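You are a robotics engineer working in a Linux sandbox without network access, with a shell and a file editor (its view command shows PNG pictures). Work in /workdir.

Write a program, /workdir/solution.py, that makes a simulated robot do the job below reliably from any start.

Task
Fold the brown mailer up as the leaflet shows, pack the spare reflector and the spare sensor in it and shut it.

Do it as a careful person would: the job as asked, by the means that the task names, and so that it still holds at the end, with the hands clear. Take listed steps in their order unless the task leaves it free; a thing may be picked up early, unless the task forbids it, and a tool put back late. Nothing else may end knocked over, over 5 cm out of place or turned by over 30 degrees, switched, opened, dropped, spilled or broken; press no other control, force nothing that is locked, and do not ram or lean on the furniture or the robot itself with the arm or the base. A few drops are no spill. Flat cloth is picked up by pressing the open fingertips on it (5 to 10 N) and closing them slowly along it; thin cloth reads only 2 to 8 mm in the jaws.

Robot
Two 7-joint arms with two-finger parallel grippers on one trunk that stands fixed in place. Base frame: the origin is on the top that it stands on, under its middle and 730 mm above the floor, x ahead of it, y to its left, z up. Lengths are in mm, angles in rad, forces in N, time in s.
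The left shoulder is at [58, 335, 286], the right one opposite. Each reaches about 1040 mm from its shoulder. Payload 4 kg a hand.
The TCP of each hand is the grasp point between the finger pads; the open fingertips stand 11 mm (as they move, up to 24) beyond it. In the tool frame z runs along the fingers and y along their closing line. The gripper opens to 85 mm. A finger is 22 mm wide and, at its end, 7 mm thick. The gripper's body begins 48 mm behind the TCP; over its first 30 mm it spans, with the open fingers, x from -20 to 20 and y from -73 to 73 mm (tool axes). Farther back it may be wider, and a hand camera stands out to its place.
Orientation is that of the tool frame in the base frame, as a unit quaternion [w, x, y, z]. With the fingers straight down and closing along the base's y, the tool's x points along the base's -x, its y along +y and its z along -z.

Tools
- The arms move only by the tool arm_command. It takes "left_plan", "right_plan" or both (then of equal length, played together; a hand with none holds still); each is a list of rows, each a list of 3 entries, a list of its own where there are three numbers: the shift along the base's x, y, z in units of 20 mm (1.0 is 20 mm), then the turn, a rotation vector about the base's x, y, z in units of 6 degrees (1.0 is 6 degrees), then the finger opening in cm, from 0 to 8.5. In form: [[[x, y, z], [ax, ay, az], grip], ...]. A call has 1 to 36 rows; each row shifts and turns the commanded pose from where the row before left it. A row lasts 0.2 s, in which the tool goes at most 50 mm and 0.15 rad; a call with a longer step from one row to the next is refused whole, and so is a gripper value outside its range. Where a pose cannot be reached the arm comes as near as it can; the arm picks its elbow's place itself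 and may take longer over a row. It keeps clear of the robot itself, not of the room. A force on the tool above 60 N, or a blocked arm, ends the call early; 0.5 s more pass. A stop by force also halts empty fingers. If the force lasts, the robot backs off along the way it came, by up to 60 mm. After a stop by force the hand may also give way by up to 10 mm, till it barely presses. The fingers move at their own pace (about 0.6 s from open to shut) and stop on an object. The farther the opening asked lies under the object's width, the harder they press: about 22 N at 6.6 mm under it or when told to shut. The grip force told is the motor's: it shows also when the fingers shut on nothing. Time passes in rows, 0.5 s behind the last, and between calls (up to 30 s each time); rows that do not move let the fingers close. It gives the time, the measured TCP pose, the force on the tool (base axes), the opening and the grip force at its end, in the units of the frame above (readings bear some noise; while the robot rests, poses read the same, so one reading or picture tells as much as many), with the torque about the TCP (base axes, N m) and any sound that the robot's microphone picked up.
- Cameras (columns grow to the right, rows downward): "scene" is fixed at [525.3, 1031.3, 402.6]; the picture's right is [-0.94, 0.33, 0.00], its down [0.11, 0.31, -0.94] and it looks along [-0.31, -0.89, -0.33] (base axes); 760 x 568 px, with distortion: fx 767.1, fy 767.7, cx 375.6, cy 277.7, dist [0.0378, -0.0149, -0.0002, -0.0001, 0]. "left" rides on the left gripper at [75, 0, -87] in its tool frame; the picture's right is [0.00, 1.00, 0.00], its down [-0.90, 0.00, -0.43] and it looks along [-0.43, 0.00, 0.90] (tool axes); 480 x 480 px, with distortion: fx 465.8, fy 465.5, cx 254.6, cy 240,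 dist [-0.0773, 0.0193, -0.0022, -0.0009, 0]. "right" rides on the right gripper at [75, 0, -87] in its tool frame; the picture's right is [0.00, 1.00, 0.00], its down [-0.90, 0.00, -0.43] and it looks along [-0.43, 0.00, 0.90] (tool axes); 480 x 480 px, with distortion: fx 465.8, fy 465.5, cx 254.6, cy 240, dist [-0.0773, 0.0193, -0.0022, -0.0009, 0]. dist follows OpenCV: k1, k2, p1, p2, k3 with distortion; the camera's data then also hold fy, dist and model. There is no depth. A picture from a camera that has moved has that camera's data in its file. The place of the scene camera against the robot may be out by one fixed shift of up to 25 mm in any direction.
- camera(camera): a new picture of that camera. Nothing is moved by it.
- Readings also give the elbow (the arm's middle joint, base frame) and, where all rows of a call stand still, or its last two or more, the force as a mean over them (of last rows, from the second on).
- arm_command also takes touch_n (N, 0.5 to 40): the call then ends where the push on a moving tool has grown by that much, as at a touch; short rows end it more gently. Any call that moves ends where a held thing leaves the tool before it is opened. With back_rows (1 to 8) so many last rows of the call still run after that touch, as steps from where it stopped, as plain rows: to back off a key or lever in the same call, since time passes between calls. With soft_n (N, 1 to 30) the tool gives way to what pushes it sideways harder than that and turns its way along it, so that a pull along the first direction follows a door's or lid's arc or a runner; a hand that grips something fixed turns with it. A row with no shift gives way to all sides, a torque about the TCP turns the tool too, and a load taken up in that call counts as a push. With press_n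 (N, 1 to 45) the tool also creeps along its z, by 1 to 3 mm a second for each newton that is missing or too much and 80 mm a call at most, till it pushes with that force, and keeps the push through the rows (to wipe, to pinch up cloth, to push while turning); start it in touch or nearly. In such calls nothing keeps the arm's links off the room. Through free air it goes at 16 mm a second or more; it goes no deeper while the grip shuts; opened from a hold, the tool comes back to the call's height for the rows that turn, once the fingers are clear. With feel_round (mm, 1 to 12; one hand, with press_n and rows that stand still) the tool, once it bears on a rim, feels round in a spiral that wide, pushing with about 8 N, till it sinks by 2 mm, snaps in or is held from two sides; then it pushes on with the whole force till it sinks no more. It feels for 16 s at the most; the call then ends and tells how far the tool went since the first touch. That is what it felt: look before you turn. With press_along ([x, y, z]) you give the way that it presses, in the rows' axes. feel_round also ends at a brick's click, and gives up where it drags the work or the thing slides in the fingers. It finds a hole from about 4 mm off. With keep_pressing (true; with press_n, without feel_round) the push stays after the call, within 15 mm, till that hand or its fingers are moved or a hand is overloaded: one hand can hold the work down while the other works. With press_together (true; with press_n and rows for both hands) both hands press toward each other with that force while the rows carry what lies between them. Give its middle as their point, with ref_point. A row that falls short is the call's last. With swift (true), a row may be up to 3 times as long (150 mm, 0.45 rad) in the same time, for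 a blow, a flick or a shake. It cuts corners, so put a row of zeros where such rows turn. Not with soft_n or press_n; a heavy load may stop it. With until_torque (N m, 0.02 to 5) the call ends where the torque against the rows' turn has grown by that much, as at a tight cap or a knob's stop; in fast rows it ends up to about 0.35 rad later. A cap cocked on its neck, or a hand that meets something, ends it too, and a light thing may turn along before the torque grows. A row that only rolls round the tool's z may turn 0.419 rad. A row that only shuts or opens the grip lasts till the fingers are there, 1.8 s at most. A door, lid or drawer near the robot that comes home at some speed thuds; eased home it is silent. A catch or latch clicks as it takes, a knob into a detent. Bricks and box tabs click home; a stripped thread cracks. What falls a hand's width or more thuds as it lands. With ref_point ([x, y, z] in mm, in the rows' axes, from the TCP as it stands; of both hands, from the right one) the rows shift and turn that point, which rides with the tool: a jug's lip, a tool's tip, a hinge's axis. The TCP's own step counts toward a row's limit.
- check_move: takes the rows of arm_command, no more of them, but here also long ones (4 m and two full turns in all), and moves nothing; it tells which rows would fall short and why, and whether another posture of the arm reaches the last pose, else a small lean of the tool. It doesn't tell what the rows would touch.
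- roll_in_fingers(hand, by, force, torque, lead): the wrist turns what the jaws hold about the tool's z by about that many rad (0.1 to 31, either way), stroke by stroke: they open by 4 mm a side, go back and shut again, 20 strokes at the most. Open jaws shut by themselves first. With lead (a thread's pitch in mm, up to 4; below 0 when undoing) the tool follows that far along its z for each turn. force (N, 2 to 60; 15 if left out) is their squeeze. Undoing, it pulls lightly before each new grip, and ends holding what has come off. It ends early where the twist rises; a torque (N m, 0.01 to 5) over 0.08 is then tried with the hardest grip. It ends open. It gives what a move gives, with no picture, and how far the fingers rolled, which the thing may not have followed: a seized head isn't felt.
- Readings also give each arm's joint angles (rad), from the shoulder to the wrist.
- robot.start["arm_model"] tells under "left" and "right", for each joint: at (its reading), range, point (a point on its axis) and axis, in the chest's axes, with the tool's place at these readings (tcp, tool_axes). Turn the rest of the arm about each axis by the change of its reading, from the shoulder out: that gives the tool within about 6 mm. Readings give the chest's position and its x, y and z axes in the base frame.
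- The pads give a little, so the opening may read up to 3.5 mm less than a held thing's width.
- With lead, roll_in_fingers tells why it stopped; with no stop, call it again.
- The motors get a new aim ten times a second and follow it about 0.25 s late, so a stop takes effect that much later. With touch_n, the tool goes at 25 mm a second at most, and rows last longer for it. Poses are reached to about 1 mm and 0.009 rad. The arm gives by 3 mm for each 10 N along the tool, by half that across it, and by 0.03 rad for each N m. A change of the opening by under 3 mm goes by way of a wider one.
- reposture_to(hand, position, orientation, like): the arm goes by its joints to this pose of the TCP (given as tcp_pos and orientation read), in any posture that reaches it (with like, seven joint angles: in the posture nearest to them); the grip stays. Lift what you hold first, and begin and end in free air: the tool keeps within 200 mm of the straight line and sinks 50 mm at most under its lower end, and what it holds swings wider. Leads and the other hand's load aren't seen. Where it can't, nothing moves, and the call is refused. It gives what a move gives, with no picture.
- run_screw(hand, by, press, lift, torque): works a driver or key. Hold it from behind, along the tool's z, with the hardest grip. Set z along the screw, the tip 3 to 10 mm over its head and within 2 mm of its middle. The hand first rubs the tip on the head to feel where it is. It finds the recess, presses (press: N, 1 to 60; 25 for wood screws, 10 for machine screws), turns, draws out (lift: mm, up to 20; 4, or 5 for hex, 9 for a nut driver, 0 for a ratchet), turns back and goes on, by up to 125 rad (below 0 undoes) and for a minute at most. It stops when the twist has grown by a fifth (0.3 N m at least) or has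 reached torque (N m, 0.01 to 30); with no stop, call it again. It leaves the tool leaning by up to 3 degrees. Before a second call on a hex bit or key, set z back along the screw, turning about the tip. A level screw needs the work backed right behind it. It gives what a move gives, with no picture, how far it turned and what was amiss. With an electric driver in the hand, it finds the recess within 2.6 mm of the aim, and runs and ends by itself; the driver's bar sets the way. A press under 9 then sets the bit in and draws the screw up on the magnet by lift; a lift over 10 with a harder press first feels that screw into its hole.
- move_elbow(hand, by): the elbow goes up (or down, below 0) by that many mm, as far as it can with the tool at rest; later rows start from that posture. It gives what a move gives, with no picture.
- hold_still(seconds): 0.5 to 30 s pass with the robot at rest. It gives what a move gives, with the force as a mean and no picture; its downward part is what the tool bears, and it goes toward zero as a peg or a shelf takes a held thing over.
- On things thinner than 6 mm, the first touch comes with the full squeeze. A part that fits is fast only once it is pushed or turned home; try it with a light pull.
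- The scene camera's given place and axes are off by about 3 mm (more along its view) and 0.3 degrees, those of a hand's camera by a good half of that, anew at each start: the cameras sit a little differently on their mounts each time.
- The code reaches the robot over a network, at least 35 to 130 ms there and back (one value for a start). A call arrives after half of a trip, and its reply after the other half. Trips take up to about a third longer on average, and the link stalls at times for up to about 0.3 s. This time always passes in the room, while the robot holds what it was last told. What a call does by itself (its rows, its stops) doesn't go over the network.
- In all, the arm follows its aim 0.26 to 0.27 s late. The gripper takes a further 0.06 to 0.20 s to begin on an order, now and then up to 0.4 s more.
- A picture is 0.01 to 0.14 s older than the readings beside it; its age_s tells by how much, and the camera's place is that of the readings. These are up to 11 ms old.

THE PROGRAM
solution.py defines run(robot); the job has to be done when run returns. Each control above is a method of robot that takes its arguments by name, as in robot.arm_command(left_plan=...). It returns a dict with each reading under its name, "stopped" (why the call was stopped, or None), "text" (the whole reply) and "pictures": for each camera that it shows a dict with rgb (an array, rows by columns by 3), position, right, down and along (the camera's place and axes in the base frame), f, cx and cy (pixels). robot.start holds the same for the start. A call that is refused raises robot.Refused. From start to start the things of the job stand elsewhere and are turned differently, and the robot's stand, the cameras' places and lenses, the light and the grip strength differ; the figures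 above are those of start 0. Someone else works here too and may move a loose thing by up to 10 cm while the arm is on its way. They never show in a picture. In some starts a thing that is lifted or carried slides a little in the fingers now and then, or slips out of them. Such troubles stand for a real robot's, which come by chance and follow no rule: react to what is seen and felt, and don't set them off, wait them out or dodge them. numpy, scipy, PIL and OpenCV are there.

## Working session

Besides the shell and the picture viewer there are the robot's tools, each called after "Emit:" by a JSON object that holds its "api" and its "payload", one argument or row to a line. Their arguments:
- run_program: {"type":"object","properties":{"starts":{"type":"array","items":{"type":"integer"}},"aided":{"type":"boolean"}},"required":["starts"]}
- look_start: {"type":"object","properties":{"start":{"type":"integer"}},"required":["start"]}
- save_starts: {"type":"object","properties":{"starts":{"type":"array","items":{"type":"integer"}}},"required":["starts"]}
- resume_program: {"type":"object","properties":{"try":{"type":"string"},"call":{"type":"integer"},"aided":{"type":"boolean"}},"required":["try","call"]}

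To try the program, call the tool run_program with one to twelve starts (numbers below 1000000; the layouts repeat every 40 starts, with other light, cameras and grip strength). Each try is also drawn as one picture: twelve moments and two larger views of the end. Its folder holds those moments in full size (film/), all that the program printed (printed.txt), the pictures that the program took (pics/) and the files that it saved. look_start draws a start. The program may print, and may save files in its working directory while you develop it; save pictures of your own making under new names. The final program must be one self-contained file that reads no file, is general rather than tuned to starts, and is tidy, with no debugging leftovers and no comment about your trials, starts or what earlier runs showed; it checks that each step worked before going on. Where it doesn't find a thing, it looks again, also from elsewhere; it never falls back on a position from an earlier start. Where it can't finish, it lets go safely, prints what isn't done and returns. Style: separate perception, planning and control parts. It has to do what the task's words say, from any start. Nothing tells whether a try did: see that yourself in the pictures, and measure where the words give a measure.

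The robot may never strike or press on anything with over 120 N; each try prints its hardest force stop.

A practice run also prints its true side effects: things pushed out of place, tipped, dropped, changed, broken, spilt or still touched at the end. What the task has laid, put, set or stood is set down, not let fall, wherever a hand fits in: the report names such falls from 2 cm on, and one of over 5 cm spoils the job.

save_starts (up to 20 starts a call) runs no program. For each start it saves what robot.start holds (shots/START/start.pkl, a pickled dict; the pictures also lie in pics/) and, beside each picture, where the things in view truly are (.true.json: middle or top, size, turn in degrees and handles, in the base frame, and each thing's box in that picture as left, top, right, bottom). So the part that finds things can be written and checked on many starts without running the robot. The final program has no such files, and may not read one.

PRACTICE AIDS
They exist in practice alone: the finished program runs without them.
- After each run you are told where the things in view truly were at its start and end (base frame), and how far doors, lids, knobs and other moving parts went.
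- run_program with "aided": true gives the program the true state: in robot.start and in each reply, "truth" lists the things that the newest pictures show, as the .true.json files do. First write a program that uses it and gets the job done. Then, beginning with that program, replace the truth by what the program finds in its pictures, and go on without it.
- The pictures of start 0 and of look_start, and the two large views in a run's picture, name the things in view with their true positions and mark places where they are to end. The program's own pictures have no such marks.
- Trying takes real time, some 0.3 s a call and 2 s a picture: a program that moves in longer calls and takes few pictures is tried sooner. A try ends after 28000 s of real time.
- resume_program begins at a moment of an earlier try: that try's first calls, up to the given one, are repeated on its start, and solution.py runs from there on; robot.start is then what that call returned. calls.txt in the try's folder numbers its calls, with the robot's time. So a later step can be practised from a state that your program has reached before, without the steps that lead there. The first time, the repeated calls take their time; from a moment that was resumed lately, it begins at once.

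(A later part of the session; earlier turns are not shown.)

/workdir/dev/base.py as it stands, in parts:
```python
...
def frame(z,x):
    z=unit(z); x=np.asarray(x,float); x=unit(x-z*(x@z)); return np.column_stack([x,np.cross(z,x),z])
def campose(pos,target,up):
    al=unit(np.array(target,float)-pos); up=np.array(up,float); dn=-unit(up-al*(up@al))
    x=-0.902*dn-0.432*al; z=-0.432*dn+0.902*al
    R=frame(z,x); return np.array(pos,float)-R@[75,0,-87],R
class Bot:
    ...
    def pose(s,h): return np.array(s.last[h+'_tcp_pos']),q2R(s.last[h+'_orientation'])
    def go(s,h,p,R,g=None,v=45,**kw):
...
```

View /workdir/pics/a.png

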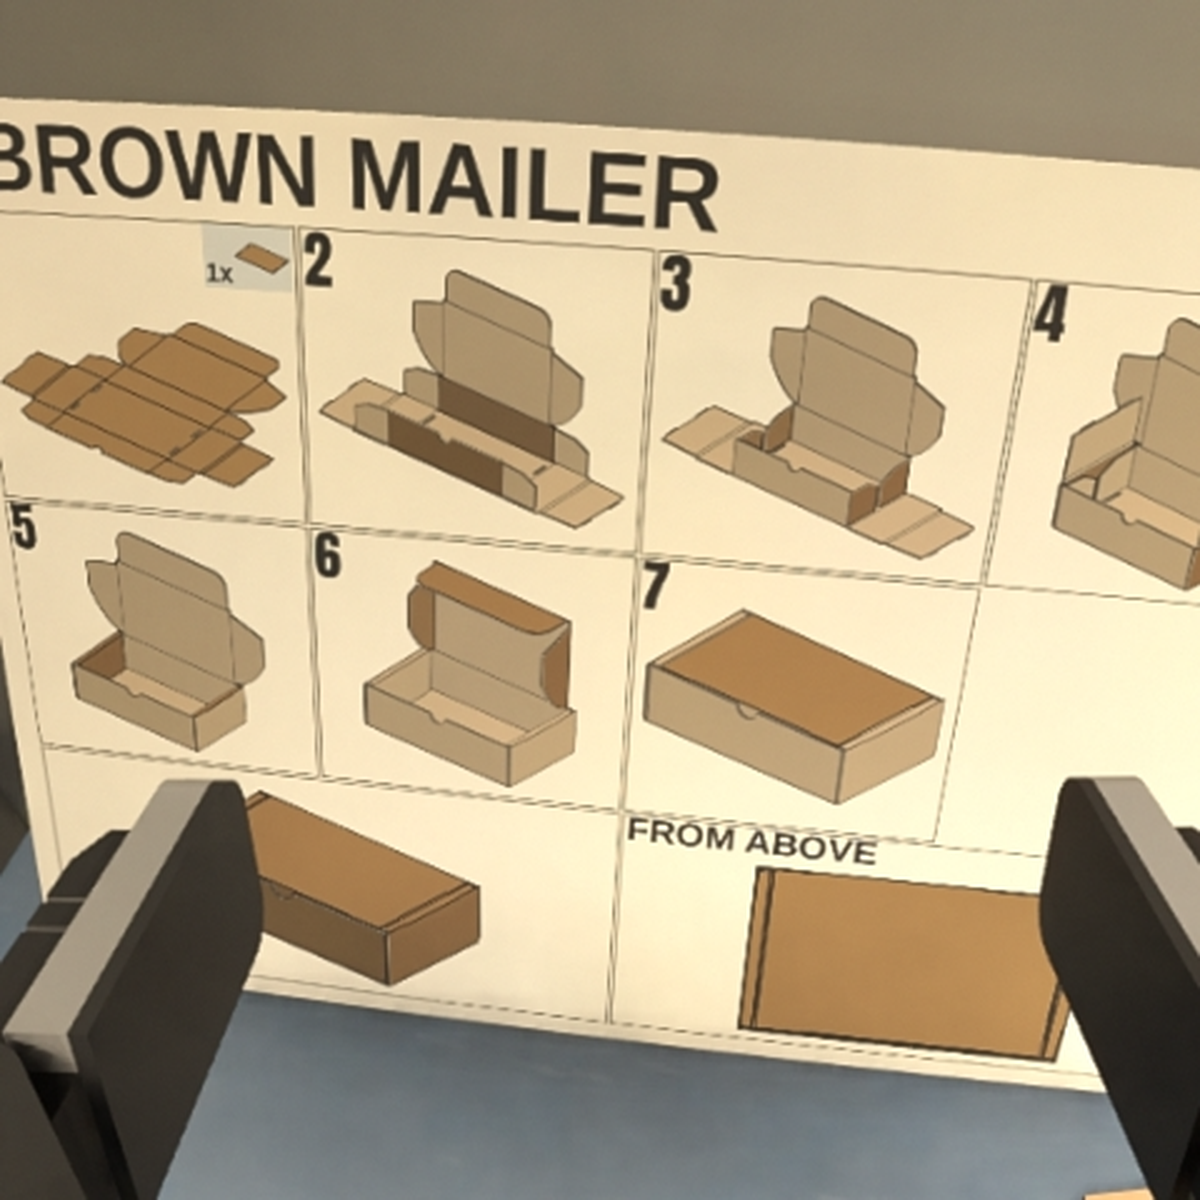

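```bash
cd /workdir; cat > dev/p2.py <<'E'
def run(robot):
    b=Bot(robot)
    out=[]
    def shot(h):
        r=robot.camera(camera=h); out.append((r['pictures'][h],r.get('truth')))
    b.go('left',[420,380,330],b.pose('left')[1])
    for (x,y,z) in [(320,0,470),(380,-100,270),(380,-170,270),(290,-150,270),(230,-90,270),(150,-60,300),(100,-40,330),(330,60,270)]:
        p,R=campose(np.array([x,y,z],float),[x,y,0],[-1,0,0])
        b.go('right',p,R); shot('right')
    b.go('right',[300,-150,300],frame([0,0,-1],[-1,0,0]))
    p,R=campose(np.array([260,-60,230.]),[0,0,20],[0,0,1])
    b.go('right',p,R); shot('right')
    pickle.dump(out,open('views.pkl','wb'))
E
cat dev/base.py dev/p2.py > solution.py
python3 -c "
from PIL import Image
W=Image.new('RGB',(1500,500))
for i,(s,box) in enumerate([(25,(420,180,620,380)),(23,(300,230,500,430)),(1,(450,250,650,450))]):
    W.paste(Image.open(f'shots/{s}/pics/000_scene.png').crop(box).resize((500,500),Image.LANCZOS),(i*500,0))
W.save('pics/a.png')"
```

```text
(no output)
```

Emit:
{"api": "run_program", "payload": {
  "starts": [15],
  "aided": true
}}

```text
start 15: the program ran to its end; ended at 19 s after 20 calls; force stops 0; side effects: none; picture: runs/005_start15/film.png
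truly, at the start (base frame, mm): brown mailer middle [315.0, 8.0, 2.0], turned 88.0 degrees; spare reflector middle [196.0, 401.0, 9.0], turned 70.0 degrees; brown mailer inside top [311.0, 8.0, 3.0], turned 88.0 degrees; spare sensor middle [166.0, -242.0, 11.0], turned 0.0 degrees; brown mailer left front ear middle [406.0, -131.0, 2.0], turned to -0.0 degrees (shut 90.0, open 0.0); brown mailer right front ear middle [416.0, 139.0, 2.0], turned to -0.0 degrees (shut 90.0, open 0.0); brown mailer front wall middle [412.0, 4.0, 2.0], turned to 0.0 degrees (shut 90.0, open 0.0); brown mailer left outer wall middle [310.0, -132.0, 2.0], turned to 0.0 degrees (shut 90.0, open 0.0); brown mailer right inner wall middle [322.0, 217.0, 2.0], turned to 0.0 degrees (shut 90.0, open 0.0); brown mailer right wall top middle [321.0, 182.0, 2.0], turned to 0.0 degrees (shut 90.0, open 0.0); brown mailer left wall top middle [308.0, -167.0, 2.0], turned to 0.0 degrees (shut 90.0, open 0.0); brown mailer right outer wall middle [320.0, 147.0, 2.0], turned to 0.0 degrees (shut 90.0, open 0.0); brown mailer left inner wall middle [307.0, -202.0, 2.0], turned to 0.0 degrees (shut 90.0, open 0.0); brown mailer right back ear middle [223.0, 146.0, 2.0], turned to 0.0 degrees (shut 90.0, open 0.0); brown mailer left back ear middle [213.0, -124.0, 2.0], turned to 0.0 degrees (shut 90.0, open 0.0); brown mailer back wall middle [216.0, 11.0, 2.0], turned to -0.0 degrees (shut 90.0, open 0.0)
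truly, at the end (base frame, mm): brown mailer middle [315.0, 8.0, 2.0], turned 88.0 degrees; spare reflector middle [196.0, 401.0, 9.0], turned 70.0 degrees; brown mailer inside top [311.0, 8.0, 3.0], turned 88.0 degrees; spare sensor middle [166.0, -242.0, 11.0], turned 0.0 degrees; brown mailer back wall middle [216.0, 11.0, 2.0], turned to -0.0 degrees (shut 90.0, open 0.0); brown mailer left back ear middle [213.0, -124.0, 2.0], turned to 0.0 degrees (shut 90.0, open 0.0); brown mailer lid middle [120.0, 14.0, 2.0], turned to -0.0 degrees (shut 90.0, open 0.0); brown mailer left lid wing middle [114.0, -106.0, 2.0], turned to 0.0 degrees (shut 90.0, open 0.0); brown mailer left outer wall middle [310.0, -132.0, 2.0], turned to 0.0 degrees (shut 90.0, open 0.0); brown mailer left wall top middle [308.0, -167.0, 2.0], turned to 0.0 degrees (shut 90.0, open 0.0); brown mailer tuck flap middle [27.0, 18.0, 2.0], turned to -0.0 degrees (shut 90.0, open 0.0); brown mailer right back ear middle [223.0, 146.0, 2.0], turned to 0.0 degrees (shut 90.0, open 0.0); brown mailer right lid wing middle [123.0, 135.0, 2.0], turned to 0.0 degrees (shut 90.0, open 0.0); brown mailer left inner wall middle [307.0, -202.0, 2.0], turned to 0.0 degrees (shut 90.0, open 0.0); brown mailer front wall middle [412.0, 4.0, 2.0], turned to 0.0 degrees (shut 90.0, open 0.0); brown mailer right outer wall middle [320.0, 147.0, 2.0], turned to 0.0 degrees (shut 90.0, open 0.0)
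truly, parts that move: brown mailer left front ear turns from 90 (shut) to 0 (open) degrees: -0 at the start, -0 to -0 on the way, -0 at the end; brown mailer right front ear turns from 90 (shut) to 0 (open) degrees: -0 at the start, -0 to -0 on the way, -0 at the end; brown mailer front wall turns from 90 (shut) to 0 (open) degrees: 0 at the start, 0 to 0 on the way, 0 at the end; brown mailer left outer wall turns from 90 (shut) to 0 (open) degrees: 0 at the start, 0 to 0 on the way, 0 at the end; brown mailer right inner wall turns from 90 (shut) to 0 (open) degrees: 0 at the start, 0 to 0 on the way, 0 at the end; brown mailer right wall top turns from 90 (shut) to 0 (open) degrees: 0 at the start, 0 to 0 on the way, 0 at the end; brown mailer left wall top turns from 90 (shut) to 0 (open) degrees: 0 at the start, 0 to 0 on the way, 0 at the end; brown mailer right outer wall turns from 90 (shut) to 0 (open) degrees: 0 at the start, 0 to 0 on the way, 0 at the end
left go [420 380 330] err [ 0.1  0.4 -0.4] [-0.1 -0.1  0. ] F [-0.5, 0.2, -0.3] stop None q [-0.923, 0.244, -0.979, 1.62, 0.204, 1.386, 3.061]
right go [350.1   0.  359.1] err [ 1.1 -0.9  1.2] [-0.1 -0.4 -0.1] F [-0.1, -0.2, 0.6] stop None q [0.347, 0.639, -0.684, 1.007, 0.028, 1.871, 2.168]
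right go [ 410.1 -100.   159.1] err [-3.5 -2.9  0.5] [-0.   0.4 -0.1] F [-0.2, -1.0, 0.8] stop None q [0.087, 0.792, -0.635, 1.435, 0.169, 1.408, 2.431]
right go [ 410.1 -170.   159.1] err [ 2.1  2.6 -0.7] [0.4 0.1 0.3] F [0.3, -0.1, -0.5] stop None q [-0.037, 0.749, -0.614, 1.517, 0.185, 1.389, 2.553]
right go [ 320.1 -150.   159.1] err [-2.4 -0.4  2. ] [-0.4 -0.4 -0.1] F [0.4, 0.5, 0.5] stop None q [-0.023, 0.602, -0.677, 1.81, 0.12, 1.216, 2.443]
right go [260.1 -90.  159.1] err [ 0.   3.1 -1.4] [-0.1  0.3  0.2] F [-0.3, 0.1, -0.1] stop None q [0.134, 0.597, -0.721, 1.866, 0.061, 1.129, 2.285]
right go [180.1 -60.  189.1] err [ 1.7 -2.  -0.6] [-0.1 -0.  -0.2] F [-1.2, -0.1, -0.4] stop None q [0.23, 0.461, -0.785, 1.963, -0.058, 1.091, 2.171]
right go [130.1 -40.  219.1] err [-2.5  0.9  0.8] [-0.1 -0.  -0.2] F [-1.3, 0.3, 0.6] stop None q [0.311, 0.375, -0.85, 1.96, -0.138, 1.117, 2.058]
right go [360.1  60.  159.1] err [0.9 0.1 1.6] [0.1 0.1 0.3] F [0.3, 0.1, -0.1] stop None q [0.429, 0.897, -0.637, 1.21, 0.129, 1.435, 2.178]
right go [ 300 -150  300] err [ 0.6 -0.5 -4.9] [ 0.5 -0.1 -0.2] F [-0.2, 0.0, -0.3] stop None q [-0.08, 0.028, -0.721, 1.881, 0.014, 1.234, 2.494]
right go [193.2 -44.6 137.8] err [0.7 2.5 1.7] [0.3 0.4 0.1] F [-0.4, -0.4, 0.2] stop None q [0.075, 1.19, -0.651, 1.695, -0.332, 1.398, 2.456]
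```

View /workdir/pics/a.png

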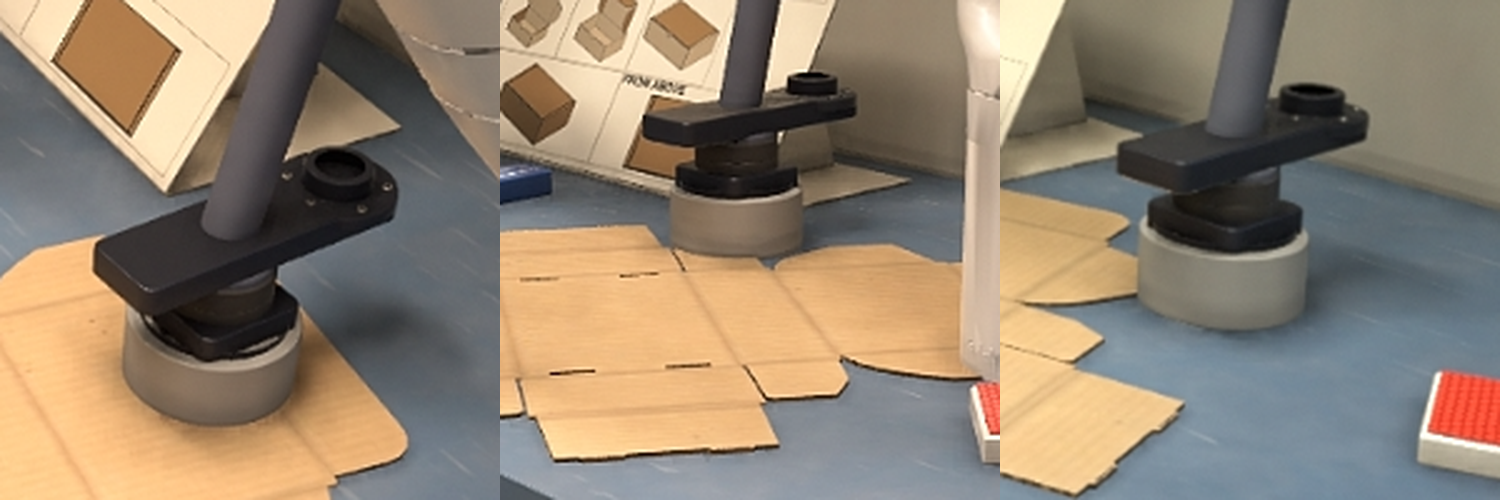

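```bash
cd /workdir; ls runs/005_start15; cat > dev/cam.py <<'E'
import numpy as np, cv2
def project(c,P):
    d=np.asarray(P,float)-c['position']
    z=d@c['along']; x=d@c['right']/z; y=d@c['down']/z
    k=c.get('dist',[0]*5); r2=x*x+y*y; s=1+k[0]*r2+k[1]*r2**2+k[4]*r2**3
    xd=x*s+2*k[2]*x*y+k[3]*(r2+2*x*x); yd=y*s+k[2]*(r2+2*y*y)+2*k[3]*x*y
    return np.stack([c['f']*xd+c['cx'],c.get('fy',c['f'])*yd+c['cy']],-1)
E
python3 - <<'E'
import pickle,sys,numpy as np,cv2
sys.path.insert(0,'dev')
from cam import *
V=pickle.load(open('runs/005_start15/views.pkl','rb'))
yaw=np.radians(87.9); U=np.array([np.cos(yaw),np.sin(yaw),0]); Vv=np.array([-U[1],U[0],0]); O=np.array([315,8,3.])
def rect(c,u0,u1,v0,v1,s):
    uu,vv=np.meshgrid(np.arange(u0,u1,1/s),np.arange(v1,v0,-1/s))
    px=project(c,O+uu[...,None]*U+vv[...,None]*Vv).astype(np.float32)
    im=cv2.remap(c['rgb'],px[...,0],px[...,1],cv2.INTER_CUBIC)
    for u in range(int(np.ceil(u0/20))*20,u1,20):
        cv2.line(im,(int((u-u0)*s),0),(int((u-u0)*s),8),(255,0,0)); cv2.putText(im,str(u),(int((u-u0)*s)-12,20),0,0.35,(255,255,0))
    for v in range(int(np.ceil(v0/20))*20,v1,20):
        cv2.line(im,(0,int((v1-v)*s)),(8,int((v1-v)*s)),(255,0,0)); cv2.putText(im,str(v),(10,int((v1-v)*s)+4),0,0.35,(255,255,0))
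    return im
a=rect(V[0][0],-260,260,-150,330,2)
b=cv2.resize(V[-1][0]['rgb'],(960,960),interpolation=cv2.INTER_CUBIC)
cv2.imwrite('pics/a.png',np.hstack([a,b])[...,::-1])
a=rect(V[2][0],-260,-60,-140,60,4); b=rect(V[3][0],-260,-60,-40,160,4); c=rect(V[5][0],-180,20,100,300,4); d=rect(V[1][0],-160,40,-150,50,4)
cv2.imwrite('pics/b.png',np.vstack([np.hstack([b,c]),np.hstack([a,d])])[...,::-1])
E
```

```text
calls.txt
film
film.png
pics
printed.txt
solution.py
views.pkl
```

View /workdir/pics/a.png

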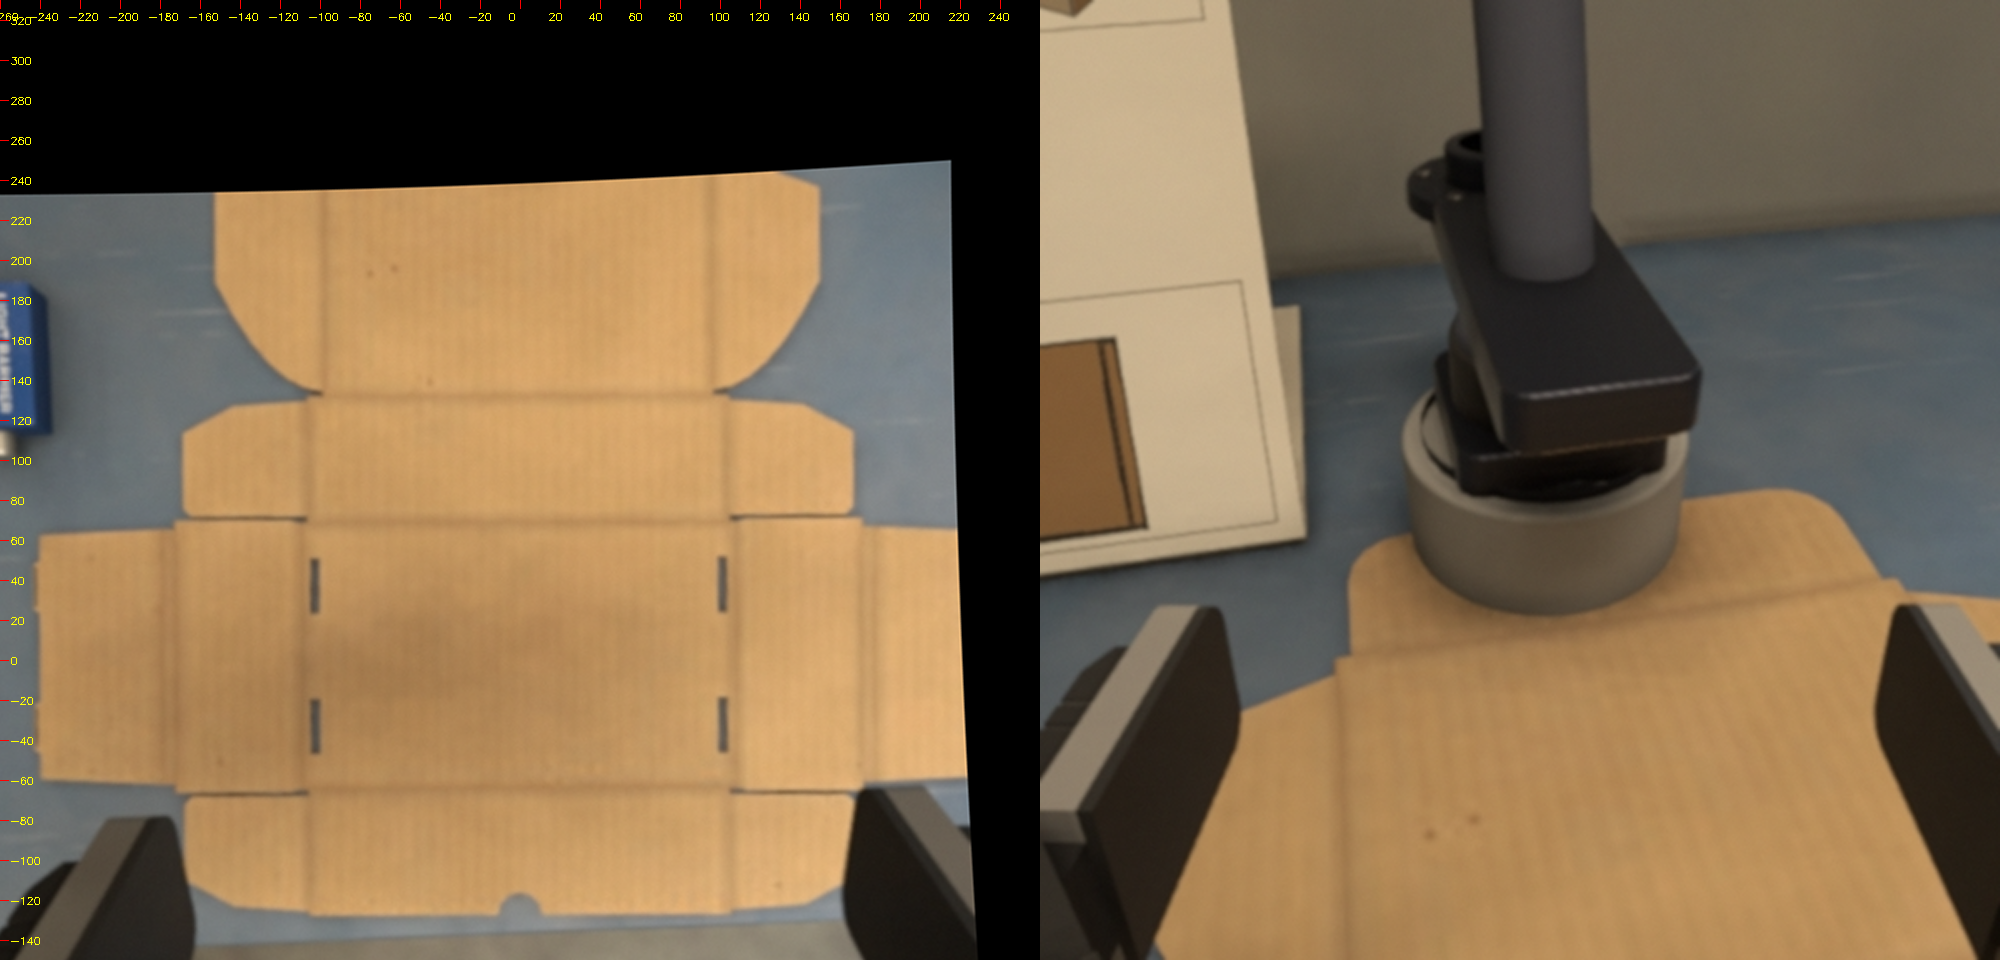

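View /workdir/pics/b.png

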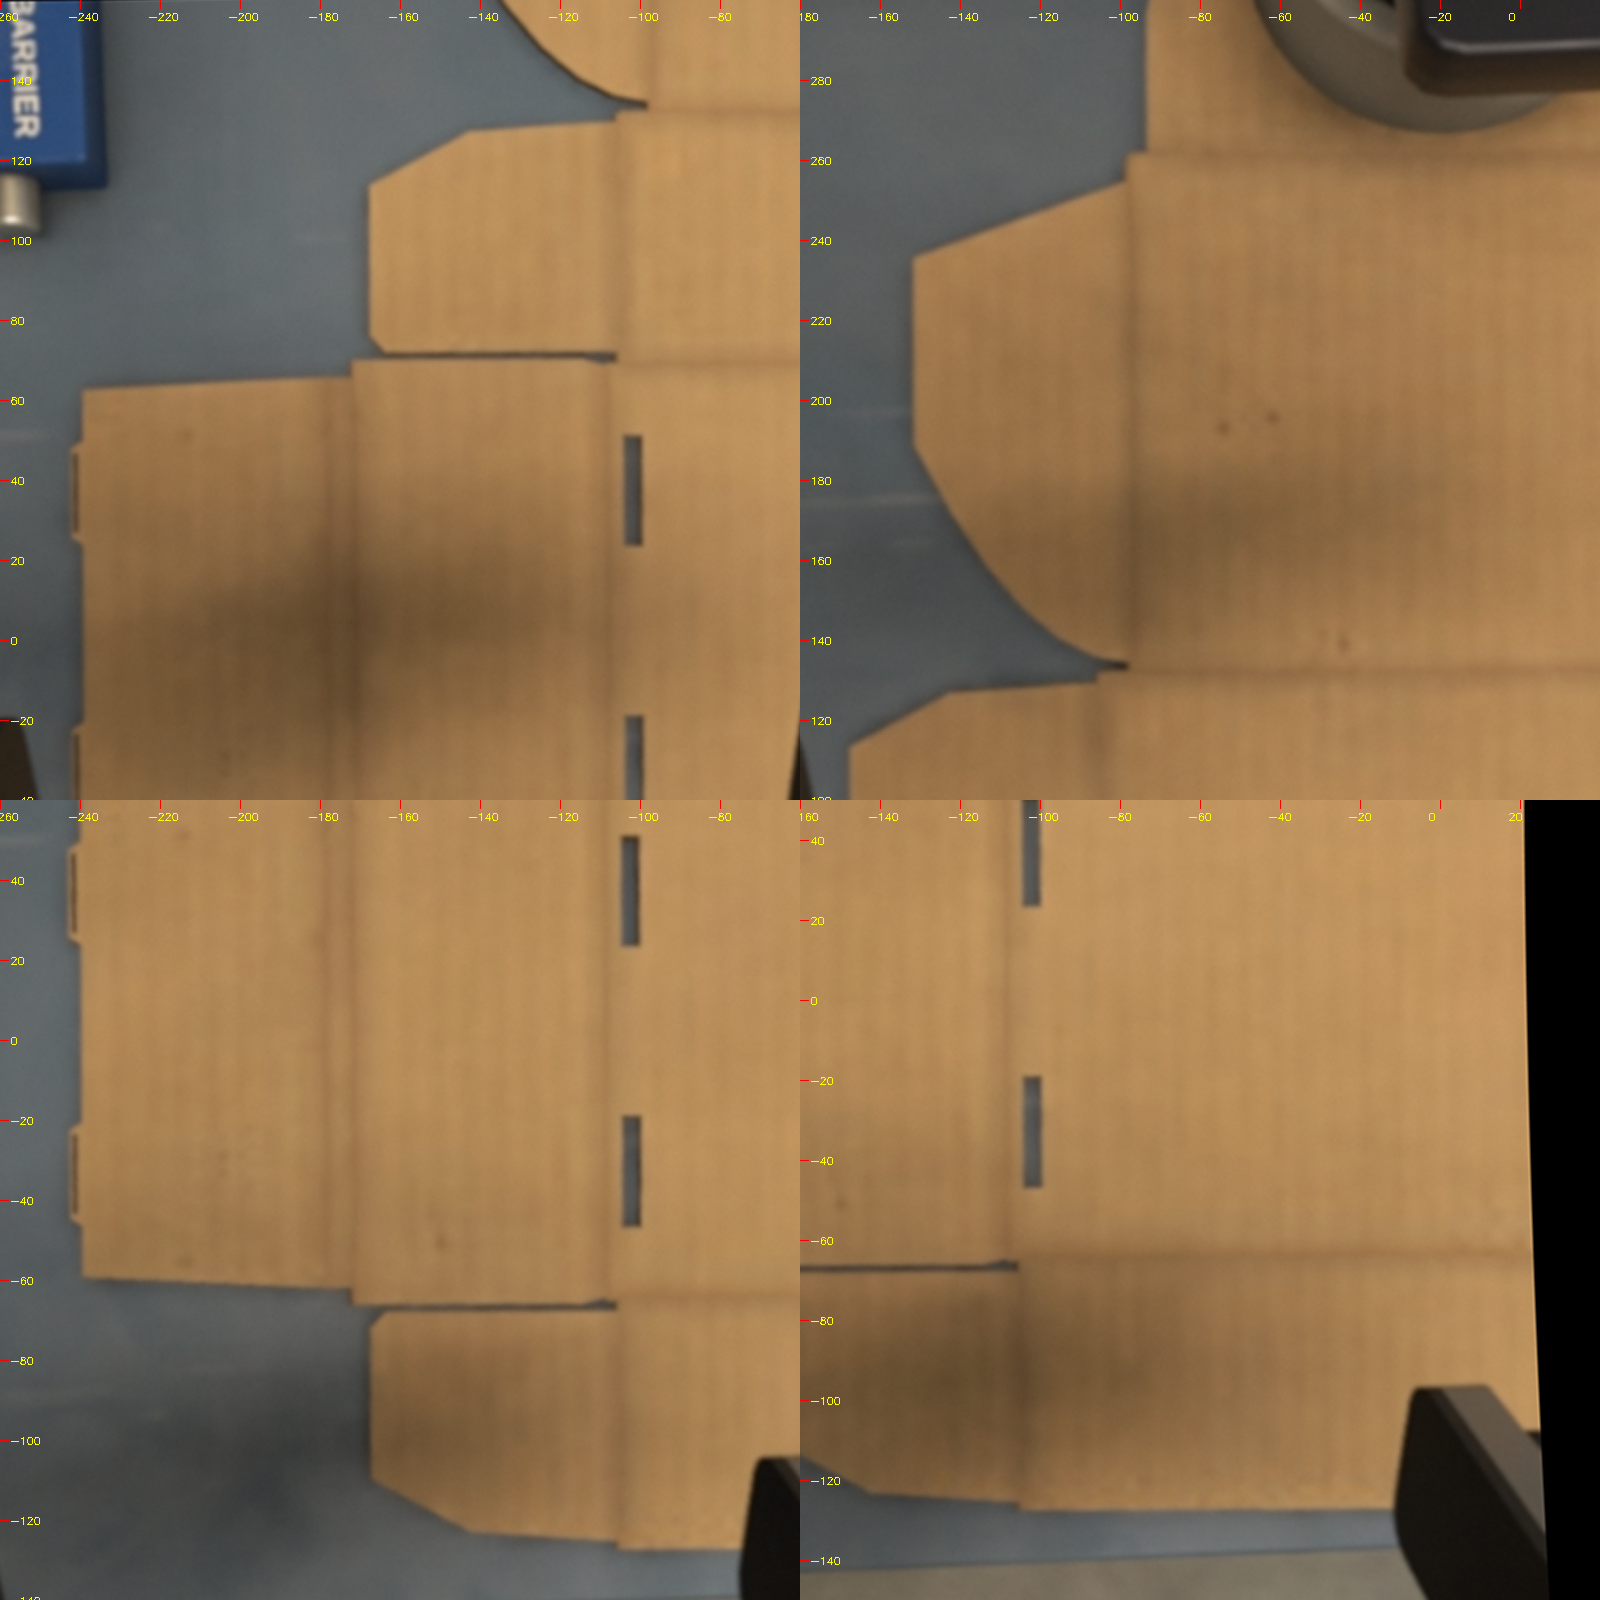

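```bash
cd /workdir; cat > dev/base.py <<'E'
import numpy as np, cv2, pickle
from scipy.spatial.transform import Rotation as Rot
np.set_printoptions(precision=1, suppress=True, linewidth=200)
A=np.array; rad=np.radians
EZ=A([0,0,1.])
def unit(v):
    v=np.asarray(v,float); return v/np.linalg.norm(v)
def q2R(q): return Rot.from_quat([q[1],q[2],q[3],q[0]]).as_matrix()
def R2q(R):
    q=Rot.from_matrix(R).as_quat(); return [float(q[3]),float(q[0]),float(q[1]),float(q[2])]
def rv(v): return Rot.from_rotvec(v).as_matrix()
def lg(R): return Rot.from_matrix(R).as_rotvec()
def frame(z,x):
    z=unit(z); x=np.asarray(x,float); x=unit(x-z*(x@z)); return np.column_stack([x,np.cross(z,x),z])
def campose(pos,target,up):
    al=unit(np.array(target,float)-pos); up=np.array(up,float); dn=-unit(up-al*(up@al))
    x=-0.902*dn-0.432*al; z=-0.432*dn+0.902*al
    R=frame(z,x); return np.array(pos,float)-R@[75,0,-87],R
def tipz(w): return 11+np.sqrt(57.5**2-(w/2-5.5)**2)-44
SH={'front wall':'F','back wall':'B','lid':'Lid','tuck flap':'T','left front ear':'lfe','right front ear':'rfe','left back ear':'lbe','right back ear':'rbe','left outer wall':'lO','left wall top':'lT','left inner wall':'lI','right outer wall':'rO','right wall top':'rT','right inner wall':'rI','left lid wing':'lW','right lid wing':'rW'}
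class Bot:
    def __init__(s,robot):
        s.r=robot; s.last=robot.start; s.T={}
        s.g={h:float(np.clip(robot.start[h+'_opening'],0,85)) for h in('left','right')}
        s.c={h:s.pose(h) for h in('left','right')}
        s.note(robot.start)
    def note(s,r):
        s.seen=[t['name'] for t in r.get('truth',[])]
        for t in r.get('truth',[]): s.T[t['name']]=t
    def pose(s,h): return np.array(s.last[h+'_tcp_pos']),q2R(s.last[h+'_orientation'])
    def F(s,h): return A(s.last[h+'_contact_force'])
    def box(s):
        t=s.T['brown mailer']; O=A(t['centre']); O[2]=0
        y=rad(t['yaw'])
        return O,rv([0,0,y])
    def state(s):
        t=s.T['brown mailer']
        return f"box {t['centre']} {t['yaw']} t{t['tilt']} "+' '.join(f"{v}={s.T['brown mailer '+k]['now']:.0f}" for k,v in SH.items() if 'brown mailer '+k in s.seen and abs(s.T['brown mailer '+k]['now'])>0.5)
    def shot(s,c='scene'):
        r=s.r.camera(camera=c); s.note(r); return r['pictures'][c]
    def move(s,v=45,w=0.14,tag='',quiet=False,**kw):
        """left=/right= lists of (p,R,g)"""
        W={h:kw.pop(h) for h in('left','right') if h in kw}
        N=max(len(x) for x in W.values()); rows={h:[] for h in W}
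        for i in range(N):
            seg={}
            for h,L in W.items():
                p,R,g=L[min(i,len(L)-1)]; p0,R0=s.c[h]
                p=p0 if p is None else A(p,float); R=R0 if R is None else R; g=s.g[h] if g is None else g
                seg[h]=(p-p0,lg(R@R0.T),g); s.c[h]=(p,R); s.g[h]=g
            n=int(max(1,max(max(np.ceil(np.linalg.norm(d)/v),np.ceil(np.linalg.norm(t)/w)) for d,t,g in seg.values())))
            for h,(d,t,g) in seg.items(): rows[h]+=[[list(d/n/20),list(np.degrees(t)/n/6),g/10]]*n
        n=len(next(iter(rows.values())))
        for i in range(0,n,36):
            s.last=s.r.arm_command(**{h+'_plan':rows[h][i:i+36] for h in W},**kw); s.note(s.last)
            if s.last['stopped']: break
        if not quiet or s.last['stopped']:
            o=tag
            for h in W:
                p,R=s.pose(h); o+=f" {h[0]} p{p} e{p-s.c[h][0]} {np.degrees(np.linalg.norm(lg(R@s.c[h][1].T))):.1f} F{s.F(h)} g{s.last[h+'_opening']}/{s.last[h+'_finger_force']}"
            print(o,'|',s.state() if 'brown mailer' in s.T else '',s.last['stopped'] or '',*[l[:200] for l in s.last['text'].split('\n') if 'reach' in l or 'sound' in l or 'heard' in l])
        if s.last['stopped'] or 'press_n' in kw or 'soft_n' in kw or 'out of reach' in s.last['text']:
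            for h in W: s.c[h]=s.pose(h)
        return s.last
    def go(s,h,p=None,R=None,g=None,**kw): return s.move(**{h:[(p,R,g)]},**kw)
E
cat > dev/p3.py <<'E'
def run(robot):
    b=Bot(robot); O,M=b.box(); U,V=M[:,0],M[:,1]
    P=lambda u,v,z: O+M@[u,v,z]
    Rl=frame(-EZ,V); 
    Rr=frame(-EZ,-U)
    b.move(left=[(P(85,30,150),Rl,0)],right=[(P(-70,-150,150),Rr,0)])
    b.move(left=[(P(85,30,40),Rl,0)],right=[(P(-70,-150,40),Rr,0)])
    b.go('left',P(85,30,20),v=2,touch_n=3); print(b.last['text'])
    b.go('left',v=2)
    for i in range(4): b.go('left',b.c['left'][0]-EZ*1.5)
    b.go('right',P(-70,-140,32))
    for z in (28,27,26,25,24,23,25): b.go('right',P(-70,-140,z))
    b.shot()
    for v in (-138,-137,-136,-135,-134,-133): b.go('right',P(-70,v,24.8))
    for a in range(3,40,4):
        b.go('right',P(-70,-66.5-7-60*np.cos(rad(a)),24.8+63*np.sin(rad(a))),tag=str(a))
    b.shot()
E
cat dev/base.py dev/p3.py > solution.py
```

```text
(no output)
```

Emit:
{"api": "run_program", "payload": {
  "starts": [14],
  "aided": true
}}

```text
start 14: the program ran to its end; ended at 39 s after 35 calls; force stops 0; side effects: mailer is still touched; picture: runs/006_start14/film.png
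truly, at the start (base frame, mm): brown mailer middle [279.0, 33.0, 2.0], turned 102.0 degrees; spare reflector middle [207.0, 354.0, 9.0], turned 82.0 degrees; brown mailer inside top [275.0, 32.0, 3.0], turned 102.0 degrees; spare sensor middle [159.0, -261.0, 11.0], turned 146.0 degrees; brown mailer left front ear middle [401.0, -79.0, 2.0], turned to -0.0 degrees (shut 90.0, open 0.0); brown mailer right front ear middle [346.0, 185.0, 2.0], turned to -0.0 degrees (shut 90.0, open 0.0); brown mailer left wall top middle [315.0, -138.0, 2.0], turned to 0.0 degrees (shut 90.0, open 0.0); brown mailer left outer wall middle [307.0, -104.0, 2.0], turned to 0.0 degrees (shut 90.0, open 0.0); brown mailer left inner wall middle [321.0, -172.0, 2.0], turned to 0.0 degrees (shut 90.0, open 0.0); brown mailer front wall middle [375.0, 53.0, 2.0], turned to 0.0 degrees (shut 90.0, open 0.0); brown mailer right outer wall middle [251.0, 170.0, 2.0], turned to 0.0 degrees (shut 90.0, open 0.0); brown mailer right wall top middle [244.0, 204.0, 2.0], turned to 0.0 degrees (shut 90.0, open 0.0); brown mailer right inner wall middle [237.0, 238.0, 2.0], turned to 0.0 degrees (shut 90.0, open 0.0); brown mailer left back ear middle [212.0, -118.0, 2.0], turned to 0.0 degrees (shut 90.0, open 0.0); brown mailer right back ear middle [157.0, 146.0, 2.0], turned to 0.0 degrees (shut 90.0, open 0.0); brown mailer back wall middle [183.0, 13.0, 2.0], turned to -0.0 degrees (shut 90.0, open 0.0)
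truly, at the end (base frame, mm): brown mailer middle [279.0, 33.0, 2.0], turned 102.0 degrees; spare sensor middle [159.0, -261.0, 11.0], turned 146.0 degrees; brown mailer right outer wall middle [250.0, 170.0, 2.0], turned to 0.0 degrees (shut 90.0, open 0.0); brown mailer left front ear middle [401.0, -79.0, 2.0], turned to -0.0 degrees (shut 90.0, open 0.0); brown mailer front wall middle [375.0, 53.0, 2.0], turned to -0.0 degrees (shut 90.0, open 0.0); brown mailer right front ear middle [346.0, 185.0, 2.0], turned to 0.0 degrees (shut 90.0, open 0.0); brown mailer left outer wall middle [307.0, -104.0, 2.0], turned to -0.0 degrees (shut 90.0, open 0.0); brown mailer left wall top middle [315.0, -138.0, 2.0], turned to -0.0 degrees (shut 90.0, open 0.0); brown mailer left inner wall middle [321.0, -171.0, 2.0], turned to -0.0 degrees (shut 90.0, open 0.0); brown mailer left back ear middle [212.0, -118.0, 2.0], turned to 0.0 degrees (shut 90.0, open 0.0); brown mailer left lid wing middle [112.0, -125.0, 2.0], turned to 0.0 degrees (shut 90.0, open 0.0)
truly, parts that move: brown mailer left front ear turns from 90 (shut) to 0 (open) degrees: -0 at the start, -0 to -0 on the way, -0 at the end; brown mailer right front ear turns from 90 (shut) to 0 (open) degrees: -0 at the start, -0 to -0 on the way, 0 at the end; brown mailer left wall top turns from 90 (shut) to 0 (open) degrees: 0 at the start, 0 to 0 on the way, -0 at the end; brown mailer left outer wall turns from 90 (shut) to 0 (open) degrees: 0 at the start, 0 to 0 on the way, -0 at the end; brown mailer left inner wall turns from 90 (shut) to 0 (open) degrees: 0 at the start, 0 to 0 on the way, -0 at the end; brown mailer front wall turns from 90 (shut) to 0 (open) degrees: 0 at the start, 0 to 0 on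 the way, -0 at the end; brown mailer right outer wall turns from 90 (shut) to 0 (open) degrees: 0 at the start, 0 to 0 on the way, 0 at the end; brown mailer right wall top turns from 90 (shut) to 0 (open) degrees: 0 at the start, 0 to 0 on the way, -0 at the end
 r p[432.2  -6.   28.2] e[1.7 0.4 0.2] 0.0 F[ 0.5 -0.1  0.7] g0.0/23.4 | box [279.0, 33.0, 2.0] 102.0 t0  
 r p[432.2  -5.7  27.3] e[1.7 0.7 0.3] 0.0 F[-0.1  0.2 -0.7] g0.0/23.5 | box [279.0, 33.0, 2.0] 102.0 t0  
 r p[430.8  -5.9  26.1] e[0.3 0.5 0.1] 0.0 F[ 0.6 -0.2 -0.5] g0.0/23.7 | box [279.0, 33.0, 2.0] 102.0 t0  
 r p[430.4  -5.9  25.2] e[-0.1  0.5  0.2] 0.0 F[ 0.2 -0.4  0. ] g0.0/22.5 | box [279.0, 33.0, 2.0] 102.0 t0  
 r p[431.4  -6.5  24. ] e[ 0.9 -0.1  0. ] 0.0 F[ 0.7 -0.1 -0.5] g0.0/23.3 | box [279.0, 33.0, 2.0] 102.0 t0  
 r p[431.4  -6.4  23.9] e[ 0.9 -0.   0.9] 0.0 F[-0.8  0.2  2.5] g0.0/23.6 | box [279.0, 33.0, 2.0] 102.0 t0  
 r p[430.6  -7.   24.9] e[ 0.1 -0.6 -0.1] 0.0 F[ 0.4 -0.3  0.2] g0.0/23.8 | box [279.0, 33.0, 2.0] 102.0 t0  
 r p[429.3  -6.9  25.3] e[ 0.8 -0.1  0.5] 0.0 F[0.1 0.1 0. ] g0.0/23.4 | box [279.0, 33.0, 2.0] 102.0 t0  
 r p[427.6  -6.9  25.3] e[0.  0.1 0.5] 0.0 F[-0.3 -0.2  0.4] g0.0/23.0 | box [279.0, 33.0, 2.0] 102.0 t0  
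 r p[427.7  -6.9  25.4] e[1.1 0.3 0.6] 0.0 F[ 0.5  0.  -0.2] g0.0/24.0 | box [279.0, 33.0, 2.0] 102.0 t0  
 r p[426.6  -7.   25.1] e[1.  0.4 0.3] 0.1 F[0.8 0.  1.9] g0.0/23.5 | box [279.0, 33.0, 2.0] 102.0 t0  
 r p[425.8  -7.3  25.9] e[1.2 0.3 1.1] 0.3 F[1.6 0.  4.1] g0.0/23.7 | box [279.0, 33.0, 2.0] 102.0 t0  
 r p[424.1  -7.7  26.6] e[0.5 0.1 1.8] 0.1 F[2.  1.3 2.5] g0.0/23.6 | box [279.0, 33.0, 2.0] 102.0 t0  
3 r p[423.4  -7.8  27.6] e[-0.7 -0.1 -0.5] 0.0 F[ 0.1 -0.2  0. ] g0.0/23.6 | box [279.0, 33.0, 2.0] 102.0 t0  
7 r p[422.6  -7.1  32.5] e[-1.1  0.7  0. ] 0.0 F[ 0.7 -0.3 -0.3] g0.0/23.6 | box [279.0, 33.0, 2.0] 102.0 t0  
11 r p[422.5  -7.3  36.8] e[-0.6  0.6 -0. ] 0.0 F[0.  0.6 0.7] g0.0/23.9 | box [279.0, 33.0, 2.0] 102.0 t0  
15 r p[421.8  -8.2  41.6] e[-0.3 -0.1  0.5] 0.0 F[ 0.1 -0.4  0.1] g0.0/23.4 | box [279.0, 33.0, 2.0] 102.0 t0  
19 r p[420.6  -7.7  45.9] e[-0.3  0.7  0.6] 0.0 F[0.3 0.1 0.4] g0.0/23.2 | box [279.0, 33.0, 2.0] 102.0 t0  
23 r p[419.3  -8.8  49.5] e[-0.2 -0.1  0.1] 0.0 F[ 0.7  1.  -0.7] g0.0/23.7 | box [279.0, 33.0, 2.0] 102.0 t0  
27 r p[417.8  -8.8  53.5] e[0.1 0.3 0.1] 0.0 F[ 1.4  0.9 -0.7] g0.0/23.8 | box [279.0, 33.0, 2.0] 102.0 t0  
31 r p[415.9  -9.5  56.8] e[ 0.1 -0.  -0.4] 0.0 F[-0.1  0.4  0.2] g0.0/23.2 | box [279.0, 33.0, 2.0] 102.0 t0  
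35 r p[413.7  -9.9  60.8] e[ 0.2  0.1 -0.1] 0.0 F[-0.5  0.4 -1. ] g0.0/22.9 | box [279.0, 33.0, 2.0] 102.0 t0  
39 r p[410.9 -10.8  64.5] e[-0.2 -0.3  0.1] 0.0 F[0.1 0.  0. ] g0.0/23.3 | box [279.0, 33.0, 2.0] 102.0 t0
```

```bash
cd /workdir; head -8 runs/006_start14/printed.txt | cut -c1-250;  grep -n "F\[" runs/006_start14/printed.txt | sed -n 4,8p | cut -c1-200; cat > dev/p4.py <<'E'
def run(robot):
    b=Bot(robot); out=[]
    C=A([430,-120,250.])
    b.go('right',C,frame(-EZ,[-1,0,0]),quiet=True)
    for d,zz in ((400,100),(170,10)):
        p,R=campose(C+[0,d,zz],C+[0,0,zz],[0,0,1])
        b.go('left',p,R); b.go('left',p,R,quiet=True)
        for x,g in (([-1,0,0],85),([-1,0,0],0),([0,1,0],0),([0,1,0],40),([0,1,0],85)):
            b.go('right',C,frame(-EZ,x),g,quiet=True); b.move(right=[(None,None,None)]*4,quiet=True)
            out.append((b.shot('left'),b.pose('right'),g))
    pickle.dump(out,open('views.pkl','wb'))
E
cat dev/base.py dev/p4.py > solution.py
```

```text
 l p[232.2 109.6 150.6] e[ 0.2 -0.3  0.6] 0.4 F[0.2 0.4 0.4] g0.0/23.1 r p[439.3 -12.1 160.4] e[-1.  -7.8 10.4] 8.9 F[-0.2  0.8 -0.4] g0.0/23.5 | box [279.0, 33.0, 2.0] 102.0 t0   right hand out of reach, approached as far as the arm can: row 13 (row
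 l p[232.1 108.6 112.7] e[ 0.1 -1.3 72.7] 0.2 F[ 0.2  0.1 -0.1] g0.0/23.0 r p[437.1 -11.4 150.8] e[ -3.2  -7.1 110.8] 8.4 F[-0.4  0.9 -0.4] g0.0/23.6 | box [279.0, 33.0, 2.0] 102.0 t0   right hand out of reach, approached as far as the arm can: row 1
 l p[231.6 109.8  27. ] e[-0.4 -0.1  7. ] 0.2 F[-0.4  0.   0.8] g0.0/19.2 | box [279.0, 33.0, 2.0] 102.0 t0  stopped in row 9 (left hand): the force on the tool changed by as much as was asked; the commanded pose now lies on the row's line, as far al
clock: 14.5
left_tcp_pos: [231.6, 109.8, 27.0]
left_orientation: [0.0, -0.104, 0.995, 0.0]
left_contact_force: [-0.4, 0.0, 0.8]
left_wrist_torque: [0.03, -0.03, 0.02]
25: l p[230.8 109.2  27.1] e[-0.8 -0.6  0.1] 0.0 F[0.3 0.2 0.9] g0.0/18.8 | box [279.0, 33.0, 2.0] 102.0 t0  
26: l p[231.1 109.6  26.8] e[-0.5 -0.2  1.3] 0.1 F[ 0.  -0.8  2.8] g0.0/19.3 | box [279.0, 33.0, 2.0] 102.0 t0  
27: l p[231.1 109.5  26.7] e[-0.5 -0.3  2.7] 0.1 F[-1.1  2.   9.1] g0.0/18.9 | box [279.0, 33.0, 2.0] 102.0 t0  
28: l p[231.1 109.6  26.6] e[-0.5 -0.2  4.1] 0.2 F[-1.4  0.7 12.6] g0.0/18.7 | box [279.0, 33.0, 2.0] 102.0 t0  
29: l p[231.  109.5  26.5] e[-0.6 -0.3  5.5] 0.2 F[-1.2  2.2 19. ] g0.0/18.6 | box [279.0, 33.0, 2.0] 102.0 t0  
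```

Emit:
{"api": "run_program", "payload": {
  "starts": [14]
}}

```text
start 14: the program ran to its end; ended at 42 s after 35 calls; force stops 0; side effects: none; picture: runs/007_start14/film.png
truly, at the start (base frame, mm): brown mailer middle [279.0, 33.0, 2.0], turned 102.0 degrees; spare reflector middle [207.0, 354.0, 9.0], turned 82.0 degrees; brown mailer inside top [275.0, 32.0, 3.0], turned 102.0 degrees; spare sensor middle [159.0, -261.0, 11.0], turned 146.0 degrees; brown mailer left front ear middle [401.0, -79.0, 2.0], turned to -0.0 degrees (shut 90.0, open 0.0); brown mailer right front ear middle [346.0, 185.0, 2.0], turned to -0.0 degrees (shut 90.0, open 0.0); brown mailer left wall top middle [315.0, -138.0, 2.0], turned to 0.0 degrees (shut 90.0, open 0.0); brown mailer left outer wall middle [307.0, -104.0, 2.0], turned to 0.0 degrees (shut 90.0, open 0.0); brown mailer left inner wall middle [321.0, -172.0, 2.0], turned to 0.0 degrees (shut 90.0, open 0.0); brown mailer front wall middle [375.0, 53.0, 2.0], turned to 0.0 degrees (shut 90.0, open 0.0); brown mailer right outer wall middle [251.0, 170.0, 2.0], turned to 0.0 degrees (shut 90.0, open 0.0); brown mailer right wall top middle [244.0, 204.0, 2.0], turned to 0.0 degrees (shut 90.0, open 0.0); brown mailer right inner wall middle [237.0, 238.0, 2.0], turned to 0.0 degrees (shut 90.0, open 0.0); brown mailer left back ear middle [212.0, -118.0, 2.0], turned to 0.0 degrees (shut 90.0, open 0.0); brown mailer right back ear middle [157.0, 146.0, 2.0], turned to 0.0 degrees (shut 90.0, open 0.0); brown mailer back wall middle [183.0, 13.0, 2.0], turned to -0.0 degrees (shut 90.0, open 0.0)
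truly, at the end (base frame, mm): brown mailer middle [279.0, 33.0, 2.0], turned 102.0 degrees; spare reflector middle [207.0, 354.0, 9.0], turned 82.0 degrees; brown mailer inside top [275.0, 32.0, 3.0], turned 102.0 degrees; spare sensor middle [159.0, -261.0, 11.0], turned 146.0 degrees; brown mailer left front ear middle [401.0, -79.0, 2.0], turned to -0.0 degrees (shut 90.0, open 0.0); brown mailer front wall middle [375.0, 53.0, 2.0], turned to 0.0 degrees (shut 90.0, open 0.0); brown mailer left outer wall middle [307.0, -104.0, 2.0], turned to 0.0 degrees (shut 90.0, open 0.0); brown mailer left wall top middle [315.0, -138.0, 2.0], turned to 0.0 degrees (shut 90.0, open 0.0); brown mailer left inner wall middle [321.0, -172.0, 2.0], turned to 0.0 degrees (shut 90.0, open 0.0); brown mailer left back ear middle [212.0, -118.0, 2.0], turned to 0.0 degrees (shut 90.0, open 0.0); brown mailer back wall middle [183.0, 13.0, 2.0], turned to -0.0 degrees (shut 90.0, open 0.0); brown mailer right front ear middle [346.0, 185.0, 2.0], turned to -0.0 degrees (shut 90.0, open 0.0); brown mailer right outer wall middle [251.0, 170.0, 2.0], turned to 0.0 degrees (shut 90.0, open 0.0); brown mailer right wall top middle [244.0, 204.0, 2.0], turned to 0.0 degrees (shut 90.0, open 0.0); brown mailer left lid wing middle [112.0, -125.0, 2.0], turned to 0.0 degrees (shut 90.0, open 0.0); brown mailer right back ear middle [157.0, 146.0, 2.0], turned to 0.0 degrees (shut 90.0, open 0.0)
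truly, parts that move: brown mailer left front ear turns from 90 (shut) to 0 (open) degrees: -0 at the start, -0 to -0 on the way, -0 at the end; brown mailer right front ear turns from 90 (shut) to 0 (open) degrees: -0 at the start, -0 to -0 on the way, -0 at the end; brown mailer left wall top turns from 90 (shut) to 0 (open) degrees: 0 at the start, 0 to 0 on the way, 0 at the end; brown mailer left outer wall turns from 90 (shut) to 0 (open) degrees: 0 at the start, 0 to 0 on the way, 0 at the end; brown mailer left inner wall turns from 90 (shut) to 0 (open) degrees: 0 at the start, 0 to 0 on the way, 0 at the end; brown mailer front wall turns from 90 (shut) to 0 (open) degrees: 0 at the start, 0 to 0 on the way, 0 at the end; brown mailer right outer wall turns from 90 (shut) to 0 (open) degrees: 0 at the start, 0 to 0 on the way, 0 at the end; brown mailer right wall top turns from 90 (shut) to 0 (open) degrees: 0 at the start, 0 to 0 on the way, 0 at the end
 l p[430.7 168.4 320.3] e[ 0.7 -0.7  0.4] 0.3 F[-1.2  0.  -0.4] g84.9/0.2 |  
 l p[429.2 -61.4 229.6] e[-0.8 -0.5 -0.3] 0.1 F[ 0.1 -0.3  0.8] g84.9/0.0 |
```

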